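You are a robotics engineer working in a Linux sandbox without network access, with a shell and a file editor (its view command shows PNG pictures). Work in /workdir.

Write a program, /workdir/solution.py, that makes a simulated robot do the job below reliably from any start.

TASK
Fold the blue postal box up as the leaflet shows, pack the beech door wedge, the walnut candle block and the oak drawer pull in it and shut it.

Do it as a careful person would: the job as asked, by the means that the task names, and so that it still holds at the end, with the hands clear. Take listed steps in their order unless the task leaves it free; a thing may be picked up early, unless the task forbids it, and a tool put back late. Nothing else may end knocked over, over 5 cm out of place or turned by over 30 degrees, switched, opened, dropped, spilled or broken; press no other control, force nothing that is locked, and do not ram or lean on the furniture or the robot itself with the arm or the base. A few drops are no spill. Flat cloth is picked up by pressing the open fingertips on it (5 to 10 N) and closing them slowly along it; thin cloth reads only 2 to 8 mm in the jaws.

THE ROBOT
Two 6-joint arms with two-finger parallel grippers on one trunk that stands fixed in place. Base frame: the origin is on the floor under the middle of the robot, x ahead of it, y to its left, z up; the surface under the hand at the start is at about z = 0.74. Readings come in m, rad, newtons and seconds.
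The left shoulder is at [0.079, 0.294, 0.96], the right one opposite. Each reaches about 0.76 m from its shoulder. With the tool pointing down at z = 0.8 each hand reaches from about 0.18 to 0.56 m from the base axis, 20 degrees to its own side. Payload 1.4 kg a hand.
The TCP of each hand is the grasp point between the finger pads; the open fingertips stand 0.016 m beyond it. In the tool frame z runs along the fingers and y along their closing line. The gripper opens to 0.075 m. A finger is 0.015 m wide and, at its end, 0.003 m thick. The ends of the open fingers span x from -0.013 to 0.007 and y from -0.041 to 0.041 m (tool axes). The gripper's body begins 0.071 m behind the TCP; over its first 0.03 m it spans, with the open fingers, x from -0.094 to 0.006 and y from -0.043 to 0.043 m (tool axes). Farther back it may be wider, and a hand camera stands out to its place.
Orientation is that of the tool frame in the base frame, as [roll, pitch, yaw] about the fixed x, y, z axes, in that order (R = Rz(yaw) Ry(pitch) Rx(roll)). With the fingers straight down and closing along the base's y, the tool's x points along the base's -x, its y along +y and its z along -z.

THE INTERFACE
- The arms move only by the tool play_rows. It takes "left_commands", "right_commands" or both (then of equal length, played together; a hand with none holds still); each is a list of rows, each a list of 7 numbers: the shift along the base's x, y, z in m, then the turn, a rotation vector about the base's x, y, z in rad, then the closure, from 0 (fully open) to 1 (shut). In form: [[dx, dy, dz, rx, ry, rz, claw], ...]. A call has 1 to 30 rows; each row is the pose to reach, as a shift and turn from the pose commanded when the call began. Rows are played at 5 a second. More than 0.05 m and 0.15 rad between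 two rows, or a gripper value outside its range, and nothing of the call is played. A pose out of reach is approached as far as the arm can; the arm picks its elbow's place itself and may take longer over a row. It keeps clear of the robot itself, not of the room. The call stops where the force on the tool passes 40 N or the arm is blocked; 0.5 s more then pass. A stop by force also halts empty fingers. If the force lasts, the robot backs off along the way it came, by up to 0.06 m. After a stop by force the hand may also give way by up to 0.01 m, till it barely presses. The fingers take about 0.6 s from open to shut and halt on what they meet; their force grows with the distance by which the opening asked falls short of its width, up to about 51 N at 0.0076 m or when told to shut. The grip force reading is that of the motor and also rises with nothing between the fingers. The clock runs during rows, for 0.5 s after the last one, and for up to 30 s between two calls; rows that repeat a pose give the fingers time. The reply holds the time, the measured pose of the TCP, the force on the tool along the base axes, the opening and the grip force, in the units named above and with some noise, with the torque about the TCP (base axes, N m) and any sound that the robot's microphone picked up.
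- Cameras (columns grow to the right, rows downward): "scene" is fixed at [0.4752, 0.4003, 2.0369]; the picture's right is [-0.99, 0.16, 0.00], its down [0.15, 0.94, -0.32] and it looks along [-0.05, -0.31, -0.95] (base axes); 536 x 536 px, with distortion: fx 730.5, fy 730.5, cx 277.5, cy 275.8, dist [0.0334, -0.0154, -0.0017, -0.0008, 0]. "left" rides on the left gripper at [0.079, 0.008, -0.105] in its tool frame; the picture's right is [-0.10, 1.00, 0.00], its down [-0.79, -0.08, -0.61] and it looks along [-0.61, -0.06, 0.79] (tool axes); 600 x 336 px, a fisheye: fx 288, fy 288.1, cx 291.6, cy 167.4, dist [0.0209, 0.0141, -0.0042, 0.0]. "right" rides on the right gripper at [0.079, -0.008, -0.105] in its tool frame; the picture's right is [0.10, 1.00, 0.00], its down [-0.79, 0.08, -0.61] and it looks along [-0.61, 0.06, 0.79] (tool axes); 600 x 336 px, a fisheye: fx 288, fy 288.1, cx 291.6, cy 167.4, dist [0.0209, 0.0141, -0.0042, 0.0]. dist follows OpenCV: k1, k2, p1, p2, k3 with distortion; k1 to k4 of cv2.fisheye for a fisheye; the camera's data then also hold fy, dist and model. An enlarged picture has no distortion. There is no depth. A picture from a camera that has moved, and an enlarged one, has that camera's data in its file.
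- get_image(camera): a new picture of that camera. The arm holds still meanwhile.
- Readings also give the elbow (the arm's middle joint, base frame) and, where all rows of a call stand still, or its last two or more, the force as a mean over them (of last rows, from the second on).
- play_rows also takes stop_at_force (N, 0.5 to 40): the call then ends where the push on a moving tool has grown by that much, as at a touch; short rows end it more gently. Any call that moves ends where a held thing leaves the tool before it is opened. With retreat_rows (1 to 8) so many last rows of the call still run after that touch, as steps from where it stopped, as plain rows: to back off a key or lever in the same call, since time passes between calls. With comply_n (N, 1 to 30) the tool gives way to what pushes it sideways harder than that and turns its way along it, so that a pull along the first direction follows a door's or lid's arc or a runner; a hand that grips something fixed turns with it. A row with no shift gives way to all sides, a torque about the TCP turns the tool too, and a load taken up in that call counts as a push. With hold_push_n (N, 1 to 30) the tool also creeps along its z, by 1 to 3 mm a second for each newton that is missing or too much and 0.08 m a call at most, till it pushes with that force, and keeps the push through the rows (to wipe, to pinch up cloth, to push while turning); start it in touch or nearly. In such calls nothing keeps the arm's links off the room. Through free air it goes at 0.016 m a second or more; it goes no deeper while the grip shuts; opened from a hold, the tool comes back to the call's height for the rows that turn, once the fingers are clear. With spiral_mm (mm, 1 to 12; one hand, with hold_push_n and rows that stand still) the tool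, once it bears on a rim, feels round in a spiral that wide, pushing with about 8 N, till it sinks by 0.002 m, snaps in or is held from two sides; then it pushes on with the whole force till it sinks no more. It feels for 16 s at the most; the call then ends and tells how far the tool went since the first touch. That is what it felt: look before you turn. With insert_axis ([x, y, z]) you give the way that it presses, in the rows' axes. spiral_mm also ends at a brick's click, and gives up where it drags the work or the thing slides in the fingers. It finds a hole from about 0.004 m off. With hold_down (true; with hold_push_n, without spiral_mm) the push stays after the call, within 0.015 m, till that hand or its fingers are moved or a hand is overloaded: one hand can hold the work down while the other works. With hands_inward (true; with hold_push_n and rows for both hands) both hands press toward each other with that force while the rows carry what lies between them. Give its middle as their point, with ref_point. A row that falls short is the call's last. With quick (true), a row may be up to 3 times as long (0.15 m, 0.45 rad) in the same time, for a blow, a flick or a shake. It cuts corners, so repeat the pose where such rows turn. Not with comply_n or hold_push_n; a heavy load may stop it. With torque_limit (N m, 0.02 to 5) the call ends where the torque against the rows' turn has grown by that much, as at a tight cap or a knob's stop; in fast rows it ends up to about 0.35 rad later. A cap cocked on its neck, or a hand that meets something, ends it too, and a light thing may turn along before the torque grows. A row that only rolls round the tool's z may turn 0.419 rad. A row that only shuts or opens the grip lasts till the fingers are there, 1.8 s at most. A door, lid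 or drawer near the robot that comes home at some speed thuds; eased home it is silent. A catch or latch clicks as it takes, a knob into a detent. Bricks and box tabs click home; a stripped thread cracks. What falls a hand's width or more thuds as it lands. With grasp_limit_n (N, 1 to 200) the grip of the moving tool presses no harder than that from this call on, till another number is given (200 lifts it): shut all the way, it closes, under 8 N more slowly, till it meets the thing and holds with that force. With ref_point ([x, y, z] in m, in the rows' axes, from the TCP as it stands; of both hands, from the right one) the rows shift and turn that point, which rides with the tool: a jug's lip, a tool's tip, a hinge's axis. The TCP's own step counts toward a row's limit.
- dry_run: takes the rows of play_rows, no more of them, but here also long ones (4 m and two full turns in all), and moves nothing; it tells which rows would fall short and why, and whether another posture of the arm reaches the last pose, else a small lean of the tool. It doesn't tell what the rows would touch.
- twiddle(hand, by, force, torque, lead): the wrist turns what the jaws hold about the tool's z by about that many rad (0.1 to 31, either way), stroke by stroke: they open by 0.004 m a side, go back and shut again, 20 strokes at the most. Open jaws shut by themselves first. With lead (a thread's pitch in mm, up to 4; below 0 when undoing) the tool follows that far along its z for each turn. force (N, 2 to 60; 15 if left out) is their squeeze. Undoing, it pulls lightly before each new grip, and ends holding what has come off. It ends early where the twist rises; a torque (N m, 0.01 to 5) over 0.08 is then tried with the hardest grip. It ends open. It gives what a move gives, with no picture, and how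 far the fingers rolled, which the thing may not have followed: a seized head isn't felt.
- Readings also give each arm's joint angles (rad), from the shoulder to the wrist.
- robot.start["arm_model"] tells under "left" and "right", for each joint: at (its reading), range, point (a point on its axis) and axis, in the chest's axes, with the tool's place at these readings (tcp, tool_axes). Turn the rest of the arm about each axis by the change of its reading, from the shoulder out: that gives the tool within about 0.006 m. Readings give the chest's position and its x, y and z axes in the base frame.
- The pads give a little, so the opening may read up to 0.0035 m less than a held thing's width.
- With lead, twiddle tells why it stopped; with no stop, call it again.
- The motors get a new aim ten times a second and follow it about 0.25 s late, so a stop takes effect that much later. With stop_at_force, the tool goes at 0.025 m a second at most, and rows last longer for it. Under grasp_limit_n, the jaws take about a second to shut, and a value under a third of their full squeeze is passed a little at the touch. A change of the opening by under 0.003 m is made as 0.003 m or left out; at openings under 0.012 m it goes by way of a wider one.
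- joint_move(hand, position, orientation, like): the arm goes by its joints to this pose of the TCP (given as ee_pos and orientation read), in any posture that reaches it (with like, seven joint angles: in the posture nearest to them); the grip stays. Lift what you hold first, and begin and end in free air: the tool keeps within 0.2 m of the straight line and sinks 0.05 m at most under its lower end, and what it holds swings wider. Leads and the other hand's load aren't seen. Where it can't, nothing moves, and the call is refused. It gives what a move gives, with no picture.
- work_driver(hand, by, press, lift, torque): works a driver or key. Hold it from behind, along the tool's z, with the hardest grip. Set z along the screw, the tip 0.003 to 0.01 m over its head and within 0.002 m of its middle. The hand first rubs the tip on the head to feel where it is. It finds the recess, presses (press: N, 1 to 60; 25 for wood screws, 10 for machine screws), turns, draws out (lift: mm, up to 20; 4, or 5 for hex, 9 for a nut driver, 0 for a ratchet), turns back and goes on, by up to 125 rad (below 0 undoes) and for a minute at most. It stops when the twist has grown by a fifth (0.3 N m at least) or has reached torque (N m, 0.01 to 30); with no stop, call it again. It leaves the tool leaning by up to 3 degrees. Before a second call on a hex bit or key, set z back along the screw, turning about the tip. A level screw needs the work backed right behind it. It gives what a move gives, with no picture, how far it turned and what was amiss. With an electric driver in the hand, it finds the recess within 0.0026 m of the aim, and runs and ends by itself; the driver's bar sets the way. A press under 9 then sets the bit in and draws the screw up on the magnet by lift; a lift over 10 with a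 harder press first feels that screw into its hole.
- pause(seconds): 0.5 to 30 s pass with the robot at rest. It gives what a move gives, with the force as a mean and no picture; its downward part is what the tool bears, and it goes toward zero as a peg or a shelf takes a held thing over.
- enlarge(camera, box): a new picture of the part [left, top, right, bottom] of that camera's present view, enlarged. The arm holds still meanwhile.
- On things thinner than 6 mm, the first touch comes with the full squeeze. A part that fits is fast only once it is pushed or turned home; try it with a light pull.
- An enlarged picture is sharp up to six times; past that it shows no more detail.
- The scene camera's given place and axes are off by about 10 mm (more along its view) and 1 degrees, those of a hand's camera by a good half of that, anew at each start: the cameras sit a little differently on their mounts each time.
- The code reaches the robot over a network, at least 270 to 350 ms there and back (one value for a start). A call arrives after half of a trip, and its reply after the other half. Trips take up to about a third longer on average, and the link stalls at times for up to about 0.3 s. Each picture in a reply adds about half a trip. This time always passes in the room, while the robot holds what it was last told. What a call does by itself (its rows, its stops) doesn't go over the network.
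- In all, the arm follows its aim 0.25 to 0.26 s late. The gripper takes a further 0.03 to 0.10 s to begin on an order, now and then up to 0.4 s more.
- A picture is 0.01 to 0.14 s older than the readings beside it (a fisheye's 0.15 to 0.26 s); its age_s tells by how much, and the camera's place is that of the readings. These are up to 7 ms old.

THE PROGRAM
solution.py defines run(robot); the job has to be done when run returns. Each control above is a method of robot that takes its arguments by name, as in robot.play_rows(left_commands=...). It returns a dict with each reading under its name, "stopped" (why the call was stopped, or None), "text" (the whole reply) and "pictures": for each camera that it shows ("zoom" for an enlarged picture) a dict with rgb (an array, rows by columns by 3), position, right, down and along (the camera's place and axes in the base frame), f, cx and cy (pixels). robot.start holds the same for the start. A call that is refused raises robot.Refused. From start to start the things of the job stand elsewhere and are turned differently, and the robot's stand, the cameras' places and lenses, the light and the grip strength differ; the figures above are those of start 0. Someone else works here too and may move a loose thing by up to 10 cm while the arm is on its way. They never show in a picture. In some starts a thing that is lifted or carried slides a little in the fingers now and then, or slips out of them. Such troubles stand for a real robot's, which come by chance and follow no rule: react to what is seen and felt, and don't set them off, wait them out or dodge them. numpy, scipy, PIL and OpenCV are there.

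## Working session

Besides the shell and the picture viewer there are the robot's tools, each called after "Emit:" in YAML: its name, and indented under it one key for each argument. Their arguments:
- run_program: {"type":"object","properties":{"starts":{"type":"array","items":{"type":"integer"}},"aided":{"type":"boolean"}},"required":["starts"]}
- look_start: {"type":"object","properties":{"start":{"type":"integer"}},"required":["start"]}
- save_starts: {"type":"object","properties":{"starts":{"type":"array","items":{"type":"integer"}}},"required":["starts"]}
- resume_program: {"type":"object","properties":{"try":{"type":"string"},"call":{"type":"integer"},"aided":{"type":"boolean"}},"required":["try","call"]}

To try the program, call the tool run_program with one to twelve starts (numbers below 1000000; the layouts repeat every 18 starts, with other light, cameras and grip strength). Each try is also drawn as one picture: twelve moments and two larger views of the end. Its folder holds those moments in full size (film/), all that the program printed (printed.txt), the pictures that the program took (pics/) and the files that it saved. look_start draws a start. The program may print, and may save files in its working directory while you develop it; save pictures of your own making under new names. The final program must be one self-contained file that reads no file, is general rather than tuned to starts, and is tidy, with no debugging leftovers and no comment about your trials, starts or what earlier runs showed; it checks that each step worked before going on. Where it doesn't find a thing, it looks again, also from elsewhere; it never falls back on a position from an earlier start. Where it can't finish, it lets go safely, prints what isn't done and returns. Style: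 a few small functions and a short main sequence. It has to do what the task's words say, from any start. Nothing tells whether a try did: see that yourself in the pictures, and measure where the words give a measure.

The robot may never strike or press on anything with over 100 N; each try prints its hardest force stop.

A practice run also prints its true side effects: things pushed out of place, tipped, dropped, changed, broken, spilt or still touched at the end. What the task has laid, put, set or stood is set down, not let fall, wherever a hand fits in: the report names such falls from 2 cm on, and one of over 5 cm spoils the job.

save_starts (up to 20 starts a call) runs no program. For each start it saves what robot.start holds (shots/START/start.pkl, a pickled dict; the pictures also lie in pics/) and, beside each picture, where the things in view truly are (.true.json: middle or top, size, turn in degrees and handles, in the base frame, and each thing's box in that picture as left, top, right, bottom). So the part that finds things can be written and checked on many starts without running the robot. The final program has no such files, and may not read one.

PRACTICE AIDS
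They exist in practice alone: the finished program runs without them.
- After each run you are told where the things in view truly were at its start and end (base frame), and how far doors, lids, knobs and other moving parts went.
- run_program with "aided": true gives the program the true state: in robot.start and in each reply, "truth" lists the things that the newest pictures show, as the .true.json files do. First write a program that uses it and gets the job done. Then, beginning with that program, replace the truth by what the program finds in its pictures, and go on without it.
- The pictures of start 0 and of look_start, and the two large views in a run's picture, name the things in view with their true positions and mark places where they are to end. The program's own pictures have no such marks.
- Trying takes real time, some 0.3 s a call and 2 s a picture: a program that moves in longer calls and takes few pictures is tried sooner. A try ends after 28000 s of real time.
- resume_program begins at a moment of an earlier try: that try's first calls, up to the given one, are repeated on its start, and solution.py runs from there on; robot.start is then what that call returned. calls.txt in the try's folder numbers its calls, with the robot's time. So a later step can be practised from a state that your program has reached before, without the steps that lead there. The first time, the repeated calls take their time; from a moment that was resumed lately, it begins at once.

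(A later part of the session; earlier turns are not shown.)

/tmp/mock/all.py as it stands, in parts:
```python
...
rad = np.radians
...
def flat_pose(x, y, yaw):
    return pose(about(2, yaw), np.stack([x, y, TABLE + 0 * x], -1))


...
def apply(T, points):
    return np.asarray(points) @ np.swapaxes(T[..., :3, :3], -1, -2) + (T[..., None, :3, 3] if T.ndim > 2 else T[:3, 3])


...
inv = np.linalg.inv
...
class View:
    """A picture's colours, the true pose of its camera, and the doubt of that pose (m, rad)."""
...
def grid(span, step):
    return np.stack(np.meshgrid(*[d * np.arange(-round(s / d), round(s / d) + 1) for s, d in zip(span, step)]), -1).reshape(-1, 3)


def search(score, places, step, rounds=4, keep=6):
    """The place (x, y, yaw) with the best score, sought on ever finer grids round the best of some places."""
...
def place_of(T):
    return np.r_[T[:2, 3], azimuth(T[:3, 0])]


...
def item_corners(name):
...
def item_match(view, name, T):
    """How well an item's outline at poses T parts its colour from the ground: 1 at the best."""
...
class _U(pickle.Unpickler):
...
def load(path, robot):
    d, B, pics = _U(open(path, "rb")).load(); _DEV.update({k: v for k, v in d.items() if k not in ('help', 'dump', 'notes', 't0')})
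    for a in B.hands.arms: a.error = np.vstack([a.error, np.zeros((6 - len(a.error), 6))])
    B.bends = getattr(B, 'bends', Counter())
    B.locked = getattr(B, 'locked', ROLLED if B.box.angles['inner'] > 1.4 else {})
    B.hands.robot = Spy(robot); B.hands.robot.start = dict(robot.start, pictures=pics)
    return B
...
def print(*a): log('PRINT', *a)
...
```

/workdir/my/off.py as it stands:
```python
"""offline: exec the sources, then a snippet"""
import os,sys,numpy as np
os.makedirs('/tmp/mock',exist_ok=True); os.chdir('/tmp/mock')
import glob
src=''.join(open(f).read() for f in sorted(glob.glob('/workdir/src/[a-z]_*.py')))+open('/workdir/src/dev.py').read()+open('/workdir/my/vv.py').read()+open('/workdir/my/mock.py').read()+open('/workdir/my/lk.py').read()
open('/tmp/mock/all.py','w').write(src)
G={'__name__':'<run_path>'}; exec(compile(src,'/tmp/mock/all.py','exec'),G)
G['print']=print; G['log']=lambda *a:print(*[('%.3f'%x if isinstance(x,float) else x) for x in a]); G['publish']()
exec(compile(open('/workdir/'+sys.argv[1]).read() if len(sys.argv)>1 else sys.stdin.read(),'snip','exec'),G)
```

View /workdir/my/a.png

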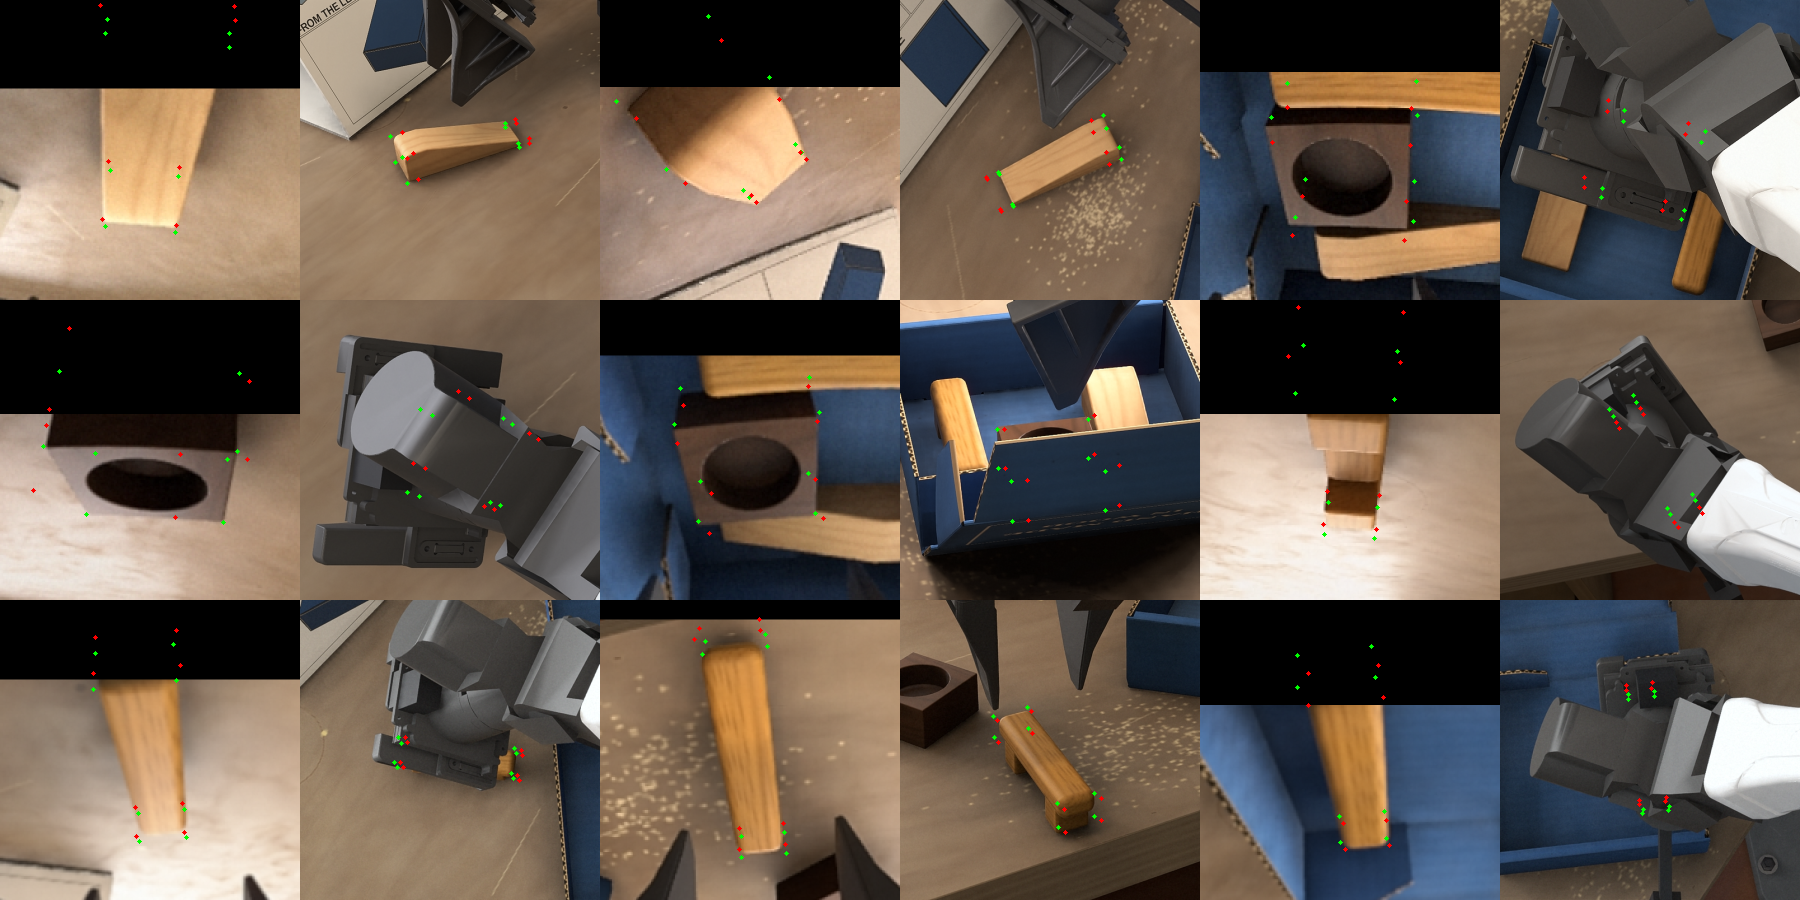

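```bash
cd /workdir; python3 my/off.py <<'E'
import glob,time
def masked(v,lim,bright):
    grey=np.uint8((np.abs(v.hue)<lim)&(v.colours[1]<bright))
    grey=cv2.morphologyEx(grey,cv2.MORPH_OPEN,np.ones((5,5)))
    grey=cv2.dilate(grey,np.ones((3,3)))>0
    v.yellow[grey]=np.nan; v.brown[grey]=np.nan
    return v
def fit(views,name,middle,span,pull):
    step = np.array([0.006, 0.006, rad(12)])
    places = middle + grid(span, step); c0=apply(flat_pose(*middle),item_corners(name))
    def score(T):
        d=np.linalg.norm(apply(T,item_corners(name))-c0,axis=-1).mean(-1)
        return sum(item_match(view, name, T) for view in views)-pull*np.tanh(d/0.012)**2
    T, _ = search(score, places, step, 3, 20)
    return T, [item_match(view, name, T[None])[0] for view in views]
rows=[]
V=((0.07,255,0),(0.07,110,.3),(0.07,255,.3),(0.07,255,.6))
for f in sorted(glob.glob('/workdir/runs/06[5-8]_*/item_*.pkl')):
    try: views,name,middle,span,taken,T,r=_U(open(f,'rb')).load()
    except Exception: continue
    if T is None or len(views)<2 or span[0]>0.03: continue
    e0=place_of(inv(T)@flat_pose(*middle))
    if np.hypot(*e0[:2])>0.02: continue
    if ('068_start2' in f and int(f[-8:-4])>455) or ('068_start12' in f and int(f[-8:-4])>490): continue
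    row=[f[14:-4],name+' %.0f'%(np.hypot(*e0[:2])*1e3)]
    for lim,br,pull in V:
        P,m=fit([masked(View(*v),lim,br) for v in views],name,middle,span,pull)
        e=place_of(inv(T)@P); row.append((np.hypot(*e[:2])*1e3,max(m)))
    rows.append(row)
A=np.array([r[2:] for r in rows])
for k in range(4): print(V[k],'err>4',(A[:,k,0]>4).sum(),'err>8',(A[:,k,0]>8).sum(),'match<.35',(A[:,k,1]<.35).sum(),'<.45',(A[:,k,1]<.45).sum(),'median',np.median(A[:,k],0))
for r in rows:
    if any(e>7 or m<.42 for e,m in r[3:]): print(r[0][2:].replace('_start','/').replace('item_0',''),r[1],' '.join('%.0f/%.2f'%x for x in r[2:]))
E
```

```text
(0.07, 255, 0) err>4 41 err>8 15 match<.35 1 <.45 5 median [2.596 0.732]
(0.07, 110, 0.3) err>4 34 err>8 13 match<.35 1 <.45 4 median [2.493 0.733]
(0.07, 255, 0.3) err>4 25 err>8 10 match<.35 1 <.45 5 median [2.342 0.725]
(0.07, 255, 0.6) err>4 23 err>8 10 match<.35 2 <.45 7 median [2.155 0.719]
6/1/522 beech 10 3/0.59 11/0.61 11/0.61 11/0.61
6/1/527 beech 12 12/0.63 12/0.63 12/0.63 12/0.63
6/1/547 beech 11 12/0.62 12/0.62 12/0.62 12/0.62
6/1/550 beech 12 11/0.66 11/0.66 11/0.66 11/0.66
6/1/564 beech 15 4/0.67 15/0.53 15/0.53 15/0.53
6/11/439 oak 13 26/0.57 13/0.58 12/0.47 12/0.47
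6/11/442 oak 11 4/0.61 9/0.52 9/0.52 9/0.52
6/15/484 beech 1 23/0.17 5/0.37 2/0.59 2/0.59
6/15/524 walnut 5 15/0.53 12/0.70 12/0.70 12/0.70
6/4/476 walnut 1 1/0.41 1/0.41 1/0.41 1/0.41
8/0/429 oak 1 7/0.84 7/0.84 7/0.84 1/0.70
8/12/456 beech 8 11/0.62 10/0.60 10/0.60 10/0.60
8/12/484 beech 4 8/0.96 8/0.96 8/0.96 8/0.96
8/16/533 walnut 11 5/0.52 11/0.57 13/0.50 12/0.45
8/16/536 walnut 10 5/0.63 9/0.50 0/0.62 7/0.31
8/16/538 walnut 6 4/0.65 11/0.65 2/0.60 4/0.55
8/16/541 walnut 10 3/0.64 12/0.63 2/0.64 1/0.60
8/16/555 walnut 10 7/0.55 4/0.51 4/0.40 4/0.40
8/2/423 oak 2 20/0.41 3/0.34 3/0.34 2/0.33
```

```bash
cd /workdir; ls; wc -l src/*; cat b.sh; ls runs | tail -15
```

```text
b.sh
build.sh
my
pics
runs
shots
solution.py
src
src_old
src_old2
start0
   105 src/a_base.py
   149 src/b_arm.py
    60 src/c_cam.py
   112 src/d_box.py
   159 src/dev.py
   311 src/e_see.py
   161 src/f_move.py
    62 src/g_shape.py
   173 src/h_plan.py
   218 src/i_bench.py
   114 src/j_setup.py
   396 src/k_fold.py
   207 src/l_pack.py
   178 src/m_lid.py
    39 src/n_main.py
  2444 total
#!/bin/bash
# usage: b.sh 'python statement(s) for main(robot)' [extra file]
cd /workdir; cat src/[a-z]_*.py src/dev.py $2 > solution.py; printf 'def main(robot):\n    %s\n' "$1" >> solution.py
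python3 -c "
import runpy; runpy.run_path('solution.py')" && python3 -m pyflakes solution.py 2>/dev/null | grep -v "redefinition\|imported but" | head
066_start7
066_start8
067_start4
068_start0
068_start10
068_start12
068_start13
068_start14
068_start16
068_start2
068_start3
068_start5
068_start6
068_start7
068_start9
```

```bash
cd /workdir; cat src/l_pack.py
```

```text
# ---------------------------------------------------------------- packing

GRIP_AT = {"beech": (-0.015, -0.032, 0.005), "walnut": (0, 0.012, -0.012), "oak": (0, 0.028, -0.028)}
TOPS = {"beech": [(-0.03, 0, 0.026), (0, 0, 0.019), (0.03, 0, 0.011)], "walnut": [(0, 0, 0.025)],
        "oak": [(0, 0, 0.028), (0.028, 0, 0.028), (-0.028, 0, 0.028)]}
SLOTS = {"oak": (-0.051, -0.002), "beech": (0.044, -0.002), "walnut": (-0.006, 0.035)}      # in the box, or mirrored
ROOM = np.array([[-0.07, -0.062], [0.07, 0.074]])       # the part of the floor that the wings and the flap leave free
Carry = namedtuple("Carry", "room arm grip mirror slot")


def item_turns(name):
    return np.arange(0, 2 * np.pi, np.pi / 2 if name == "walnut" else np.pi)


def item_grips(name):
    """Poses of the fingertips in an item's frame, and what speaks against each."""
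    grips, costs = [], []
    for yaw, along, pitch, roll in product(item_turns(name), GRIP_AT[name], rad(np.arange(-50, 51, 10)), rad([0, 10, -10])):
        R = about(2, yaw) @ about(0, roll) @ about(1, pitch) @ upright(0.0)
        at = along * (heading(yaw) if name == "walnut" else X) + R[:, 2] * [0.012, 0.012, 0]
        grips.append(pose(R, at + (0.004 + corner_drop(R) + 0.02 * abs(roll)) * Z))
        costs.append(0.006 * pitch ** 2 + 0.03 * abs(roll) + 0.1 * abs(along - GRIP_AT[name][0]))
    return np.array(grips), np.array(costs)


def jaws_for(bench, name):
    """The opening with which the fingers go down beside an item: narrower in the box."""
    return min(SIZES[name][1] + (0.012 if in_box(bench, bench.items[name]) else 0.026), JAW)


def in_box(bench, T):
    return (np.abs(apply(inv(bench.box.T), T[:3, 3])[:2]) < 0.085).all()


def best_carry(bench, name, box):
    """The arm, the grip and the item's place in a box that leave the most room."""
    T, (grips, costs) = bench.items[name], item_grips(name)
    contents = [grown(item_block(other, box.T @ at), -0.006) for other, at in bench.packed.items()]
    things, panels, best = bench.things(name) + contents, box.blocks(), Carry(-1, None, None, None, None)
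    for arm in bench.hands.arms:
        def room(poses, width):
            return elbow_room(arm, np.array(poses), width, 0 * Z, things, panels)[3].min(0)
        picking = np.minimum(room([raised(T @ grips, height) for height in (0, 0.05, 0.08)], jaws_for(bench, name)), 0.01)
        able = np.argsort(costs - picking)[:120]
        for mirror, yaw in product(bench.mirrors, item_turns(name)):
            slot = pose(about(2, yaw + np.pi / 2), [mirror * SLOTS[name][0], SLOTS[name][1], CARD])
            down = box.T @ slot @ grips[able]
            score = np.minimum(picking[able], room([down, raised(down, 0.07)], SIZES[name][1] + 0.008)) - costs[able]
            if score.max() > best.room:
                best = Carry(score.max(), arm, grips[able[score.argmax()]], mirror, slot)
    return best


def refit(bench, name, arm=None):
    """Finds an item more exactly near its known place, also as a hand sees it; tells whether it is there."""
    T = bench.items[name]
    views = [bench.hand_view(arm)] if arm else []
    views.append(bench.scene_view(apply(T, 2 * item_corners(name))))
    T, matches = fit_item([past_walls(view, bench.box, T[:3, 3]) for view in views], name, place_of(T), [0.018, 0.018, 0.3])
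    log("refit", name, (place_of(T) - place_of(bench.items[name])) * [1e3, 1e3, 57], np.round(matches, 2))
    if max(matches) > 0.45:
        bench.items[name] = raised(T, CARD * in_box(bench, T))
    return max(matches) > 0.45


def lies_in_box(bench, name, view):
    """Looks for an item all over the box's floor."""
    box = bench.box
    close = past_walls(closer(bench, view, apply(box.T, box.corners(["floor", "side+", "side-"]))), box, box.T[:3, 3])
    T, (match,) = fit_item([close], name, place_of(box.T), [0.078, 0.078, np.pi], bench.contents())
    log("in box", name, match)
    if match > 0.55 and in_box(bench, T):
        bench.items[name] = raised(T, CARD)
    return name in bench.items


def lookouts(bench):
    """Views of the table, one after the other: the scene camera's, then those of the hands from above."""
    bench.stand_by()
    bench.look()
    yield bench.scene_view()
    for arm, yaw in product(bench.hands.arms, (np.pi, 0.0)):
        T = pose(leaning(yaw, np.pi, 0.4), [0.48, 0.5 * arm.foot[1], TABLE + 0.22])
        bench.travel({arm: T, bench.hands.other(arm): standby(bench.hands.other(arm))})
        yield bench.hand_view(arm)


def find_item(bench, name, arm):
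    """Looks for an item where it was, and else in the box and over the whole table."""
    if name in bench.items and refit(bench, name, arm):
        return
    bench.items.pop(name, None)
    if not any(lies_in_box(bench, name, view) or spot(bench, name, view) for view in lookouts(bench)):
        raise Failed(f"the {name} piece isn't to be seen")


def still_there(bench, name, arm):
    """Whether a close look shows an item just about where it was thought to be."""
    before = bench.items[name]
    return refit(bench, name, arm) and np.abs(place_of(inv(before) @ bench.items[name]) * [1, 1, 0.05]).max() < 0.008


def holds_item(arm):
    return arm.width > 0.012


def pick_up(bench, name, carry):
    """Takes an item from where a close look shows it; tells whether the hand has it."""
    hands, arm, before = bench.hands, carry.arm, bench.items[name]
    bench.travel({arm: raised(before @ carry.grip, 0.06), hands.other(arm): standby(hands.other(arm))}, {arm: jaws_for(bench, name)})
    if not still_there(bench, name, arm):
        return False
    T = bench.items[name] @ carry.grip
    hands.line(arm, [raised(T, 0.035), raised(T, 0.01), T], 0.07)
    hands.grip(arm, 0, grasp_limit_n=35)
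    hands.line(arm, [raised(T, 0.08)], 0.1)
    log("  held", arm.width * 1e3)
    return holds_item(arm)


def set_down(bench, arm, T):
    """Lowers what the hand holds till it stands, and lets go."""
    hands = bench.hands
    hands.line(arm, [raised(T, 0.034)], 0.08)
    hands.settle(arm, raised(T, 0.034), 0.0015, 2)
    hands.line(arm, [raised(T, 0.004), raised(T, -0.004)], 0.05)
    hands.grip(arm, arm.width + 0.011, grasp_limit_n=200)
    hands.line(arm, [raised(T, 0.07)], 0.1)


def put_in(bench, name, carry):
    """Carries the item in the hand to its place in the box."""
    arm, came_from = carry.arm, bench.items.pop(name)
    ends = np.outer([-1, 1], X) * (SIZES[name][0] / 2 - 0.015) + 0.014 * Z
    arm.load = np.c_[apply(inv(carry.grip), np.linspace(*ends, 4)), np.full(4, 0.02)]
    try:
        bench.travel({arm: raised(bench.box.T @ carry.slot @ carry.grip, 0.07)})
        bench.look(arm)
        if holds_item(arm):
            set_down(bench, arm, bench.box.T @ carry.slot @ carry.grip)
            bench.items[name], bench.mirrors = bench.box.T @ carry.slot, [carry.mirror]
    except Failed:
        bench.travel({arm: raised(came_from @ carry.grip, 0.08)})
        set_down(bench, arm, came_from @ carry.grip)
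        raise
    finally:
        arm.load = Arm.load


def draw_near(bench, name):
    """Presses a fingertip on an item that lies too far off, and slides it nearer."""
    hands, T = bench.hands, bench.items[name]
    things, panels = bench.things(name), bench.box.blocks()
    shifts = np.array([far * heading(way) for far in (0.04, 0.08, 0.12, 0.16, 0.2) for way in rad(np.arange(90, 271, 15))])
    ways = apply(T, item_corners(name)) + np.multiply.outer(np.linspace(0, 1, 7), shifts)[:, :, None]
    clear = gaps((ways, 0), things + panels).min(-1)
    free = (clear >= np.minimum(clear[0], np.linspace(0, 0.03, 7)[:, None]) - 0.001).all(0) & (inside(bench.table, ways[-1]).min(-1) > 0)
    far = np.min([np.linalg.norm((T[:3, 3] + shifts - arm.foot)[:, :2], axis=1) for arm in hands.arms], 0)
    shift = shifts[np.argmin(np.maximum(far, 0.48) + 0.1 * np.linalg.norm(shifts, axis=1) + ~free)]
    R = leaning(*rad(list(product(range(0, 360, 20), range(120, 241, 15), (20, 35, 45, 52, 58, 63)))).T)
    downs = pose(R[:, None], apply(T, TOPS[name]) + corner_drop(R)[:, None, None] * Z).reshape(-1, 4, 4)
    rooms = np.array([elbow_room(arm, np.stack([raised(downs, 0.04), downs, pose(p=shift) @ downs]), 0, -5 * Z, things, panels)[3].min(0)
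                      for arm in hands.arms])
    side, best = np.unravel_index((np.minimum(rooms, 0.01) - 0.005 * downs[:, 2, 2] - 0.002 * bench.rng.random(rooms.shape)).argmax(), rooms.shape)
    log("draw", name, shift, rooms[side, best], np.round(downs[best, :3, 2], 2))
    if rooms[side, best] < -0.006:
        raise Failed(f"the {name} piece is out of reach")
    arm, down = hands.arms[side], downs[best]
    bench.travel({arm: raised(down, 0.04), hands.other(arm): standby(hands.other(arm))}, {arm: 0})
    if still_there(bench, name, arm):
        down = bench.items[name] @ inv(T) @ down
        hands.line(arm, [raised(down, 0.006), down, down, down], 0.06, push=np.outer([0, -1, -4, -5], Z))
        hands.line(arm, [down, pose(p=shift) @ down], 0.06, push=2 * unit(shift) - 5 * Z)
        hands.line(arm, [arm.tip(), raised(arm.tip(), 0.06)], 0.1)
        bench.items[name] = pose(p=shift) @ bench.items[name]


def make_reachable(bench, name, room):
    """Slides the box to where a hand can take an item to it, or else draws the item nearer."""
    places, costs, stops = bench.places()
    for k in np.argsort(costs + 0.004 * bench.rng.random(len(costs)))[:200:8]:
        if best_carry(bench, name, Box(places[k], bench.box.angles)).room > max(room + 0.003, -0.002):
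            return slide(bench, stops[k])
    draw_near(bench, name)


def pack(name, bench):
    """Puts an item in the box; if it slips on the way or comes to lie badly, it is taken anew."""
    arm = None
    for _ in range(8):
        find_item(bench, name, arm)
        T = inv(bench.box.T) @ bench.items[name]
        corners = apply(T, item_corners(name))[:, :2]
        if (corners > ROOM[0]).all() and (corners < ROOM[1]).all():
            bench.packed[name] = T
            del bench.items[name]
            return
        carry = best_carry(bench, name, bench.box)
        log("carry", name, carry.room, carry.arm.side, carry.mirror, np.round(carry.grip[:3, 3] * 1e3), np.round(carry.grip[:3, 2], 2))
        arm = carry.arm
        if carry.room < -0.005:
            make_reachable(bench, name, carry.room)
        elif pick_up(bench, name, carry):
            put_in(bench, name, carry)
    raise Failed(f"the {name} piece doesn't get into the box")
```

```bash
cd /workdir; cat src/e_see.py
```

```text
# ---------------------------------------------------------------- finding things on the table

TABLE_MIDDLE, TABLE_SPAN = np.array([0.52, 0, 0]), np.array([0.42, 0.66, np.pi])


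def grid(span, step):
    return np.stack(np.meshgrid(*[d * np.arange(-round(s / d), round(s / d) + 1) for s, d in zip(span, step)]), -1).reshape(-1, 3)


def search(score, places, step, rounds=4, keep=6):
    """The place (x, y, yaw) with the best score, sought on ever finer grids round the best of some places."""
    for k in range(1, rounds + 2):
        scores = np.concatenate([score(flat_pose(*part.T)) for part in np.array_split(places, len(places) // 4000 + 1)])
        best = places[np.argsort(-scores)[:keep]]
        places = np.unique((best[:, None] + grid(np.ones(3), np.ones(3)) * step / 2 ** k).reshape(-1, 3).round(5), axis=0)
    return flat_pose(*best[0]), scores.max()


def place_of(T):
    return np.r_[T[:2, 3], azimuth(T[:3, 0])]


def find_box(views, box, middle=TABLE_MIDDLE, span=TABLE_SPAN):
    """Where a box folded like this one covers the most blue and the least wood."""
    flat = np.stack(np.meshgrid(np.arange(-0.13, 0.14, 0.026), np.arange(-0.18, 0.33, 0.025), 0), -1).reshape(-1, 3)
    points = np.vstack([apply(inv(box.T) @ T, flat[(flat[:, :2] @ sides[:, :2].T < sides[:, 2]).all(1)])
                        for T, sides in zip(box.frames(), BOUNDS)])

    def score(T):
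        return sum(np.nansum(view.read(view.card, apply(T, points)), -1) for view in views) / len(points)
    step = np.array([0.03, 0.03, rad(12)])
    T, share = search(score, middle + grid(span, step), step)
    return Box(T, box.angles) if share > 0.2 else None


LEAFLET_FACE = pose(about(0, -rad(30)))
DRAWINGS = np.array([[x, 0, z] for z in (0.14, 0.225) for x in (-0.152, -0.051, 0.051, 0.152)] + [[-0.101, 0, 0.05], [0.101, 0, 0.05]])


def find_leaflet(view):
    """The block that the leaflet's stand fills, if it is found by the bluish drawings on its face."""
    drawings = apply(LEAFLET_FACE, DRAWINGS)
    paper = apply(LEAFLET_FACE, DRAWINGS[:, None] + [[-0.04, 0, 0.038], [0.04, 0, 0.038], [-0.048, 0, -0.035], [0.048, 0, -0.035]])
    hue = blurred(view.hue, 0.008 / view.grain(flat_pose(*TABLE_MIDDLE)[:3, 3]))

    def score(T):
        around = view.read(hue, apply(T, paper.reshape(-1, 3))).reshape(len(T), -1, 4)
        stands_out = view.read(hue, apply(T, drawings)) - np.sort(around, -1)[..., 2]
        return np.nansum(stands_out.clip(-0.05, [0.12] * 8 + [0.4] * 2), -1)
    step = np.array([0.025, 0.025, rad(8)])
    places = TABLE_MIDDLE + grid(TABLE_SPAN + [0.06, 0.1, 0], step) + 0.15 * X
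    facing = ((view.T[:3, 3] - flat_pose(*places.T)[:, :3, 3]) * (flat_pose(*places.T) @ LEAFLET_FACE)[:, :3, 1]).sum(1) < 0
    T, match = search(score, places[facing], step, keep=20)
    log("leaflet", place_of(T), match)
    return [(T @ LEAFLET_FACE, np.array([-0.215, 0, 0]), np.array([0.215, 0.17, 0.305]))] if match > 0.5 else []


SIZES = {"beech": (0.1, 0.032, 0.028), "walnut": (0.054, 0.054, 0.028), "oak": (0.1, 0.022, 0.028)}
CUBE = np.array([[x, y, z] for x in (-0.5, 0.5) for y in (-0.5, 0.5) for z in (0, 1)])
CUBE_EDGES = np.array([(a, a + d) for a in range(8) for d in (1, 2, 4) if not a & d])


def item_corners(name):
    corners = CUBE * SIZES[name]
    if name == "beech":
        corners[[5, 7], 2] = 0.005
    if name == "oak":
        corners[::2, 2] = 0.013
    return corners


def item_match(view, name, T):
    """How well an item's outline at poses T parts its colour from the ground: 1 at the best."""
    corners = apply(T, item_corners(name))
    a, b = corners[:, CUBE_EDGES[:, 0]], corners[:, CUBE_EDGES[:, 1]]
    across = np.cross(a - view.T[:3, 3], b - view.T[:3, 3])
    sides = across @ np.swapaxes(corners - view.T[:3, 3], 1, 2)
    outward = (sides.max(-1) < 1e-9) * 1.0 - (sides.min(-1) > -1e-9)
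    length = np.linalg.norm(across, axis=-1) * np.abs(outward)
    order = np.argsort(-length)[:, :7, None]
    a, b, across = (np.take_along_axis(v, order, 1)[:, :, None] for v in (a, b, unit(across) * outward[..., None]))
    points = a + (b - a) * np.linspace(0.12, 0.88, 5)[:, None]
    across = across * np.maximum(1.3 * view.grain(points), 0.0015)[..., None]
    image = view.brown if name == "walnut" else view.yellow
    inner, outer = view.read(image, points - across), view.read(image, points + across).clip(0)
    step = np.tanh(4 * (inner - outer) / (np.abs(inner) + outer + 0.03))
    length = np.take_along_axis(length, order[..., 0], 1)
    return (np.nan_to_num(step).mean(-1) * length).sum(-1) / (np.where(np.isnan(step), 0.3, 1).mean(-1) * length).sum(-1)


def past_walls(view, box, point):
    """The view, with the colours of wood left out where the box's panels stand before a point."""
    for k, T in enumerate(box.frames()):
        if np.prod(apply(inv(T), [point + 0.014 * Z, view.T[:3, 3]])[:, 2]) < 0:
            shape = np.int32(hull(project(view.picture, view.T, apply(T, EDGES[OWNERS == k, :3]))))
            for image in (view.yellow, view.brown):
                cv2.fillConvexPoly(image, shape, np.nan)
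    return view


def fit_item(views, name, middle, span, taken=()):
    """The pose within a span of some place, and off the blocks taken, at which an item matches the views best, and its match in each."""
    step = np.array([0.006, 0.006, rad(12)])
    places = middle + grid(np.minimum(span, [1, 1, np.pi / {"beech": 1, "oak": 2, "walnut": 4}[name]]), step)
    places = places[gaps((flat_pose(*places.T)[:, :3, 3], 0), taken) > 0.008]
    T, _ = search(lambda T: sum(item_match(view, name, T) for view in views), places, step, 3, 20)
    return T, [item_match(view, name, T[None])[0] for view in views]


def like_wood(name, lighter, redder, yellower):
    """How like an item's wood a colour is that differs so much from the bench round it, in logarithms."""
    if name == "walnut":
        return ramp(lighter, -0.25, -0.5) * ramp(redder, 0, 0.08)
    if name == "oak":
        return ramp(lighter, -0.9, -0.5) * ramp(yellower, 0.2, 0.35)
    return ramp(lighter, 0.08, 0.25) * ramp(yellower - 0.4 * redder, 0, 0.06) * ramp(yellower + 0.5 * redder, 0.42, 0.3)


def from_above(view, height):
    """Points of a level plane over the table, their lightness, redness and yellowness, and which have the bench's colour."""
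    x, y = np.meshgrid(*[np.arange(m - s, m + s, 0.004) for m, s in zip(TABLE_MIDDLE[:2], TABLE_SPAN + 0.06)])
    top = np.stack([x, y, TABLE + height + 0 * x], -1)
    r, g, b = (np.log(np.nan_to_num(view.read(colour, top)) + 2) for colour in view.colours)
    bench = (np.abs(r - g - 0.18) < 0.12) & (np.abs(g - b - 0.21) < 0.13) & (np.abs(r - 2 * g + b + 0.02) < 0.1)
    return top, np.stack([g, r - g, g - b], -1), np.float32(bench & (g > np.median(np.r_[g[bench], 5]) - 0.45))


def hull(points):
    return cv2.convexHull(np.float32(points[:, :2]))[:, 0].astype(float)


def inside(polygon, points):
    """How far points lie inside a convex polygon."""
    inward = unit(np.roll(polygon, -1, 0) - polygon)[:, ::-1] * [-1, 1]
    return (points[..., :2] @ inward.T - (polygon * inward).sum(1)).min(-1)


def find_table(view, known):
    """The outline of the table round some points that are known to be on it."""
    top, _, bench = from_above(view, 0)
    within = inside(hull(known), top)
    broad = (blurred(bench, 2.5) > 0.85) & (within > -0.13)
    labels = cv2.connectedComponents(np.uint8(broad | (within > 0)))[1]
    return cv2.approxPolyDP(np.float32(hull(top[labels == labels.flat[within.argmax()]])), 0.004, True)[:, 0].astype(float)


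def spot_item(view, name, taken):
    """The pose of an item on the bench, off the blocks taken, or None."""
    top, tones, bench = from_above(view, 0.02)
    share = blurred(bench, 12)
    ground = blurred(tones * bench[..., None], 12) / (share[..., None] + 1e-6)
    alike = like_wood(name, *cv2.split(tones - ground)) * (tones[..., 1] + tones[..., 2] > 0.2)
    likely = (blurred(alike, 3) - 1.6 * blurred(alike, 14)) * ramp(share, 0.15, 0.45) * (gaps((top, 0), taken) > 0.012)
    found = []
    for _ in range(3):
        spot, strength = top[np.unravel_index(likely.argmax(), likely.shape)], likely.max()
        likely[np.linalg.norm(top - spot, axis=-1) < 0.07] = 0
        T, (match,) = fit_item([view], name, spot * [1, 1, 0], [0.024, 0.024, np.pi])
        found.append((strength * match, T))
    log("item", name, np.round([f[0] for f in found], 2))
    score, T = max(found, key=lambda f: f[0])
    return T if score > 0.1 else None


# ---------------------------------------------------------------- following the box

def outline(view, box, names):
    """Points of these panels' edges where a view should show blue card end: their places, the way out, their panels."""
    frames = box.frames()
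    eye = apply(inv(frames), view.T[None, :3, 3])[:, 0]
    face = CARD * (eye[:, 2] > CARD / 2)
    picked = np.isin(OWNERS, [NAMES.index(name) for name in names])
    edges, owners = EDGES[picked], OWNERS[picked]
    T = frames[owners]
    points = apply(T, np.c_[edges[:, :2], face[owners]][:, None])[:, 0]
    outward = (T[:, :3, :3] @ edges[:, 3:6, None])[..., 0]
    across = view.across(points, np.cross(T[:, :3, 2], outward), outward)
    grain, sight = view.grain(points), view.T[:3, 3] - points

    def card_behind(aside):
        """How far behind each point the line of sight a little beside it first meets card."""
        rays = apply(inv(frames), points + aside * grain[:, None] * across) - eye[:, None]
        share = (face - eye[:, 2])[:, None] / (rays[..., 2] + 1e-12)
        met = (((eye[:, None] + share[..., None] * rays)[..., :2] @ np.swapaxes(BOUNDS[..., :2], 1, 2)) < BOUNDS[:, None, :, 2]).all(-1)
        return (np.where(met & (share > 0), share, np.inf).min(0) - 1) * np.linalg.norm(sight, axis=1)
    inner, outer = card_behind(-2.5), card_behind(2.5)
    strip = edges[:, 6] * CARD * (outward * unit(sight)).sum(1) / grain
    clear = (inner > -0.008) & np.isfinite(inner) & (np.isinf(outer) | (outer > 0.008) & (strip > 2))
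    clear &= np.isfinite(view.read(view.hue, points))
    return points[clear], across[clear] * grain[clear, None], owners[clear]


def blue_ends(view, points, across, reach):
    """How many pixels beyond each point the blue ends; nan where it doesn't within reach."""
    steps = np.arange(-reach - 3, reach + 3.01, 0.5)
    pixels = project(view.picture, view.T, points[:, None] + across[:, None] * steps[:, None])
    blue, hue = sample(view.blue, pixels), sample(view.hue, pixels)
    before, fall, after = (blue[:, k:k - 12] - blue[:, k + 4:k - 8] for k in (3, 4, 5))
    ends = (hue[:, 1:-11] > 0.14) & (np.minimum(hue[:, 9:-3], hue[:, 11:-1]) < -0.02) & (fall > 6) & (fall >= before) & (fall > after)
    offsets = np.where(ends, steps[6:-6] + 0.25 * (before - after) / np.minimum(before - 2 * fall + after, -1e-6), np.inf)
    nearest = offsets[np.arange(len(points)), np.abs(offsets).argmin(1)]
    return np.where(np.isfinite(nearest), nearest, np.nan)


def fit_box(views, box, spread, reaches, names=NAMES):
    """Moves the box (x, y, yaw), its creases and the cameras, each by about its spread, till edges and pictures agree.

    Gives the box, the views, the covariance of all these figures, and each edge point's panel and misfit."""
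    spread = np.r_[spread, np.repeat([view.doubt for view in views], 3)]
    x, seen, now = np.zeros(len(spread)), [copy(view) for view in views], box
    for reach in reaches:
        creases = np.array([now.T @ now.crease(name) for name in NAMES[1:]])
        rows, offsets, panels = [], [], []
        for k, view in enumerate(seen):
            points, across, owners = outline(view, now, names)
            pull, cameras = across / (across ** 2).sum(1, keepdims=True), np.zeros((len(points), len(views), 6))
            cameras[:, k] = -np.c_[pull, np.cross(points - view.T[:3, 3], pull)]
            folds = -(np.cross(points[:, None] - creases[:, :3, 3], pull[:, None]) * creases[:, :3, 1]).sum(-1) * MOVES[owners]
            rows.append(np.c_[pull[:, :2], np.cross(points - now.T[:3, 3], pull)[:, 2], folds, cameras.reshape(-1, 6 * len(views))])
            offsets.append(blue_ends(view, points, across, reach))
            panels.append(owners)
        rows, offsets = np.vstack(rows), np.concatenate(offsets)
        misfit = offsets
        for _ in range(5):
            weights = np.nan_to_num(1 / (1 + (4 * misfit / reach) ** 2)) / max(1, reach / 3) ** 2
            doubt = inv((rows.T * weights) @ rows + np.diag(spread ** -2.0))
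            change = doubt @ ((rows.T * weights) @ np.nan_to_num(offsets) - x / spread ** 2)
            misfit = offsets - rows @ change
        x += change
        now = Box(flat_pose(*place_of(box.T) + x[:3]), {name: box.angles[name] + by for name, by in zip(NAMES[1:], x[3:])})
        for view, first, by in zip(seen, views, x[2 + len(NAMES):].reshape(-1, 6)):
            view.T = pose(turn(by[3:]) @ first.T[:3, :3], first.T[:3, 3] + by[:3])
    return now, seen, doubt, np.concatenate(panels), misfit


def sight_blank(view, blank):
    """The true pose of a camera that sees the flat blank, and the root of its certainty; None if nothing fits."""
    rough = find_box([view], blank, place_of(blank.T), [0.06, 0.06, rad(12)])
    if rough is None:
        return None
    _, (seen,), doubt, _, misfit = fit_box([view], rough, np.full(2 + len(NAMES), 1e-6), (24, 16, 10, 6, 4, 3, 2))
    log("sight", len(misfit), (np.abs(misfit) < 1).sum(), np.nanmedian(np.abs(misfit)))
    if (np.abs(misfit) < 1).sum() < 50 or np.nanmedian(np.abs(misfit)) > 0.4:
        return None
    axes = np.kron(np.eye(2), seen.T[:3, :3])
    doubt = axes.T @ doubt[-6:, -6:] @ axes * 0.5 + np.diag(np.repeat([0.0005, 0.002], 3) ** 2)
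    return blank.T @ inv(rough.T) @ seen.T, np.linalg.cholesky(inv(doubt)).T


def edge_match(views, box, names):
    """How many points of these panels' edges the views bear out, less some for those they speak against."""
    total = 0
    for view in views:
        points, across, _ = outline(view, box, names)
        inner, outer = (view.read(view.card, points + side * across) for side in (-4, 3))
        off = blue_ends(view, points, across, 3)
        total += np.where(np.isnan(off), -0.4 * ((inner < -0.5) | (outer > 0.5)), 1 - (off / 4) ** 2).sum()
    return total


def track(views, box, guesses, locked):
    """The box as the views show it, and the share of its edges that fit; guesses tell at what other angles it may be."""
    unsure = {name for guess in guesses for name in guess}
    moving = {name for crease in unsure for name in family(crease)}
    loose = {name for name in NAMES if abs(box.angles[name]) > 0.08 and name not in locked} | unsure
    spread = np.r_[0.015, 0.015, 0.08, [rad(4 if name in loose else 0.7) for name in NAMES[1:]]]
    now, seen = fit_box(views, box.folded(locked), np.r_[spread[:3], spread[3:] / 3], (24, 14, 8, 5), set(NAMES) - moving)[:2]
    now = now.folded(max(guesses, default={}, key=lambda guess: edge_match(seen, now.folded(guess), moving)
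                         - 2 * sum(abs(guess[name] - box.angles[name]) for name in guess)))
    now, _, _, _, misfit = fit_box(views, now, spread, (8, 5, 3, 2))
    return now.folded({name: max(angle, 0) for name, angle in now.angles.items()}), (np.abs(misfit) < 1.5).sum() / (len(misfit) + 30)


# ---------------------------------------------------------------- measuring the arms

FINGER_ENDS = np.array([[0.0055, -0.039, -0.002], [0.0055, 0.039, -0.002]])


def fingertip_pixels(arm, pictures):
    """The open fingers' grey ends, which stay put while blue card and wood move behind them."""
    colour = np.percentile([np.abs(p["rgb"][..., 2] - p["rgb"][..., 0].astype(float)) for p in pictures], 70, axis=0)
    ends = []
    for x, y in project(pictures[0], arm.mount, FINGER_ENDS).astype(int):
        patch = cv2.resize(colour[y - 30:y + 40, x - 35:x + 35], None, fx=4, fy=4, interpolation=cv2.INTER_CUBIC)
        _, labels, stats, _ = cv2.connectedComponentsWithStats(np.uint8(patch < np.percentile(patch, 60) / 2))
        rows, columns = np.nonzero(labels == 1 + stats[1:, 4].argmax())
        top = rows < rows.min() + 6
        ends.append([x - 35 + (columns[top].mean() + 0.5) / 4 - 0.5, y - 30 + rows.min() / 4 - 0.5])
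    return np.array(ends)


def fit_arms(tours, blank):
    """The blank's pose and the arms' errors with which all their views of it agree, and the mean misfit."""
    def misfit(x):
        seen_from = inv(flat_pose(*x[:3]))
        out = [x[3:], (x[:3] - blank) / [0.04, 0.04, 0.05]]
        for (arm, (sights, picture, pixels)), error in zip(tours.items(), x[3:].reshape(-1, 6, 6) * ARM_SPREAD):
            q, way, seen, root = (np.array(column) for column in zip(*sights))
            mount = arm.mount @ small_pose(error[2])
            off = inv(seen) @ seen_from @ arm.tip(q, way, error) @ mount
            out.append((root @ np.c_[off[:, :3, 3], turn_of(off[:, :3, :3])][..., None]).ravel())
            out.append((project(picture, mount, FINGER_ENDS) - pixels).ravel() / 0.4)
        return np.concatenate(out)
    x, scale = np.r_[blank, np.zeros(36 * len(tours))], np.r_[0.01, 0.01, 0.02, np.ones(36 * len(tours))]
    for loss in ("soft_l1", "cauchy"):
        fit = least_squares(misfit, x, loss=loss, f_scale=2.5, max_nfev=20, x_scale=scale)
        x = fit.x
    log("fit", fit.cost, len(fit.fun), fit.x[:3], np.abs(fit.fun).max(), np.flatnonzero(np.abs(fit.fun) > 4))
    return flat_pose(*fit.x[:3]), fit.x[3:].reshape(-1, 6, 6) * ARM_SPREAD, fit.cost / len(fit.fun)
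```

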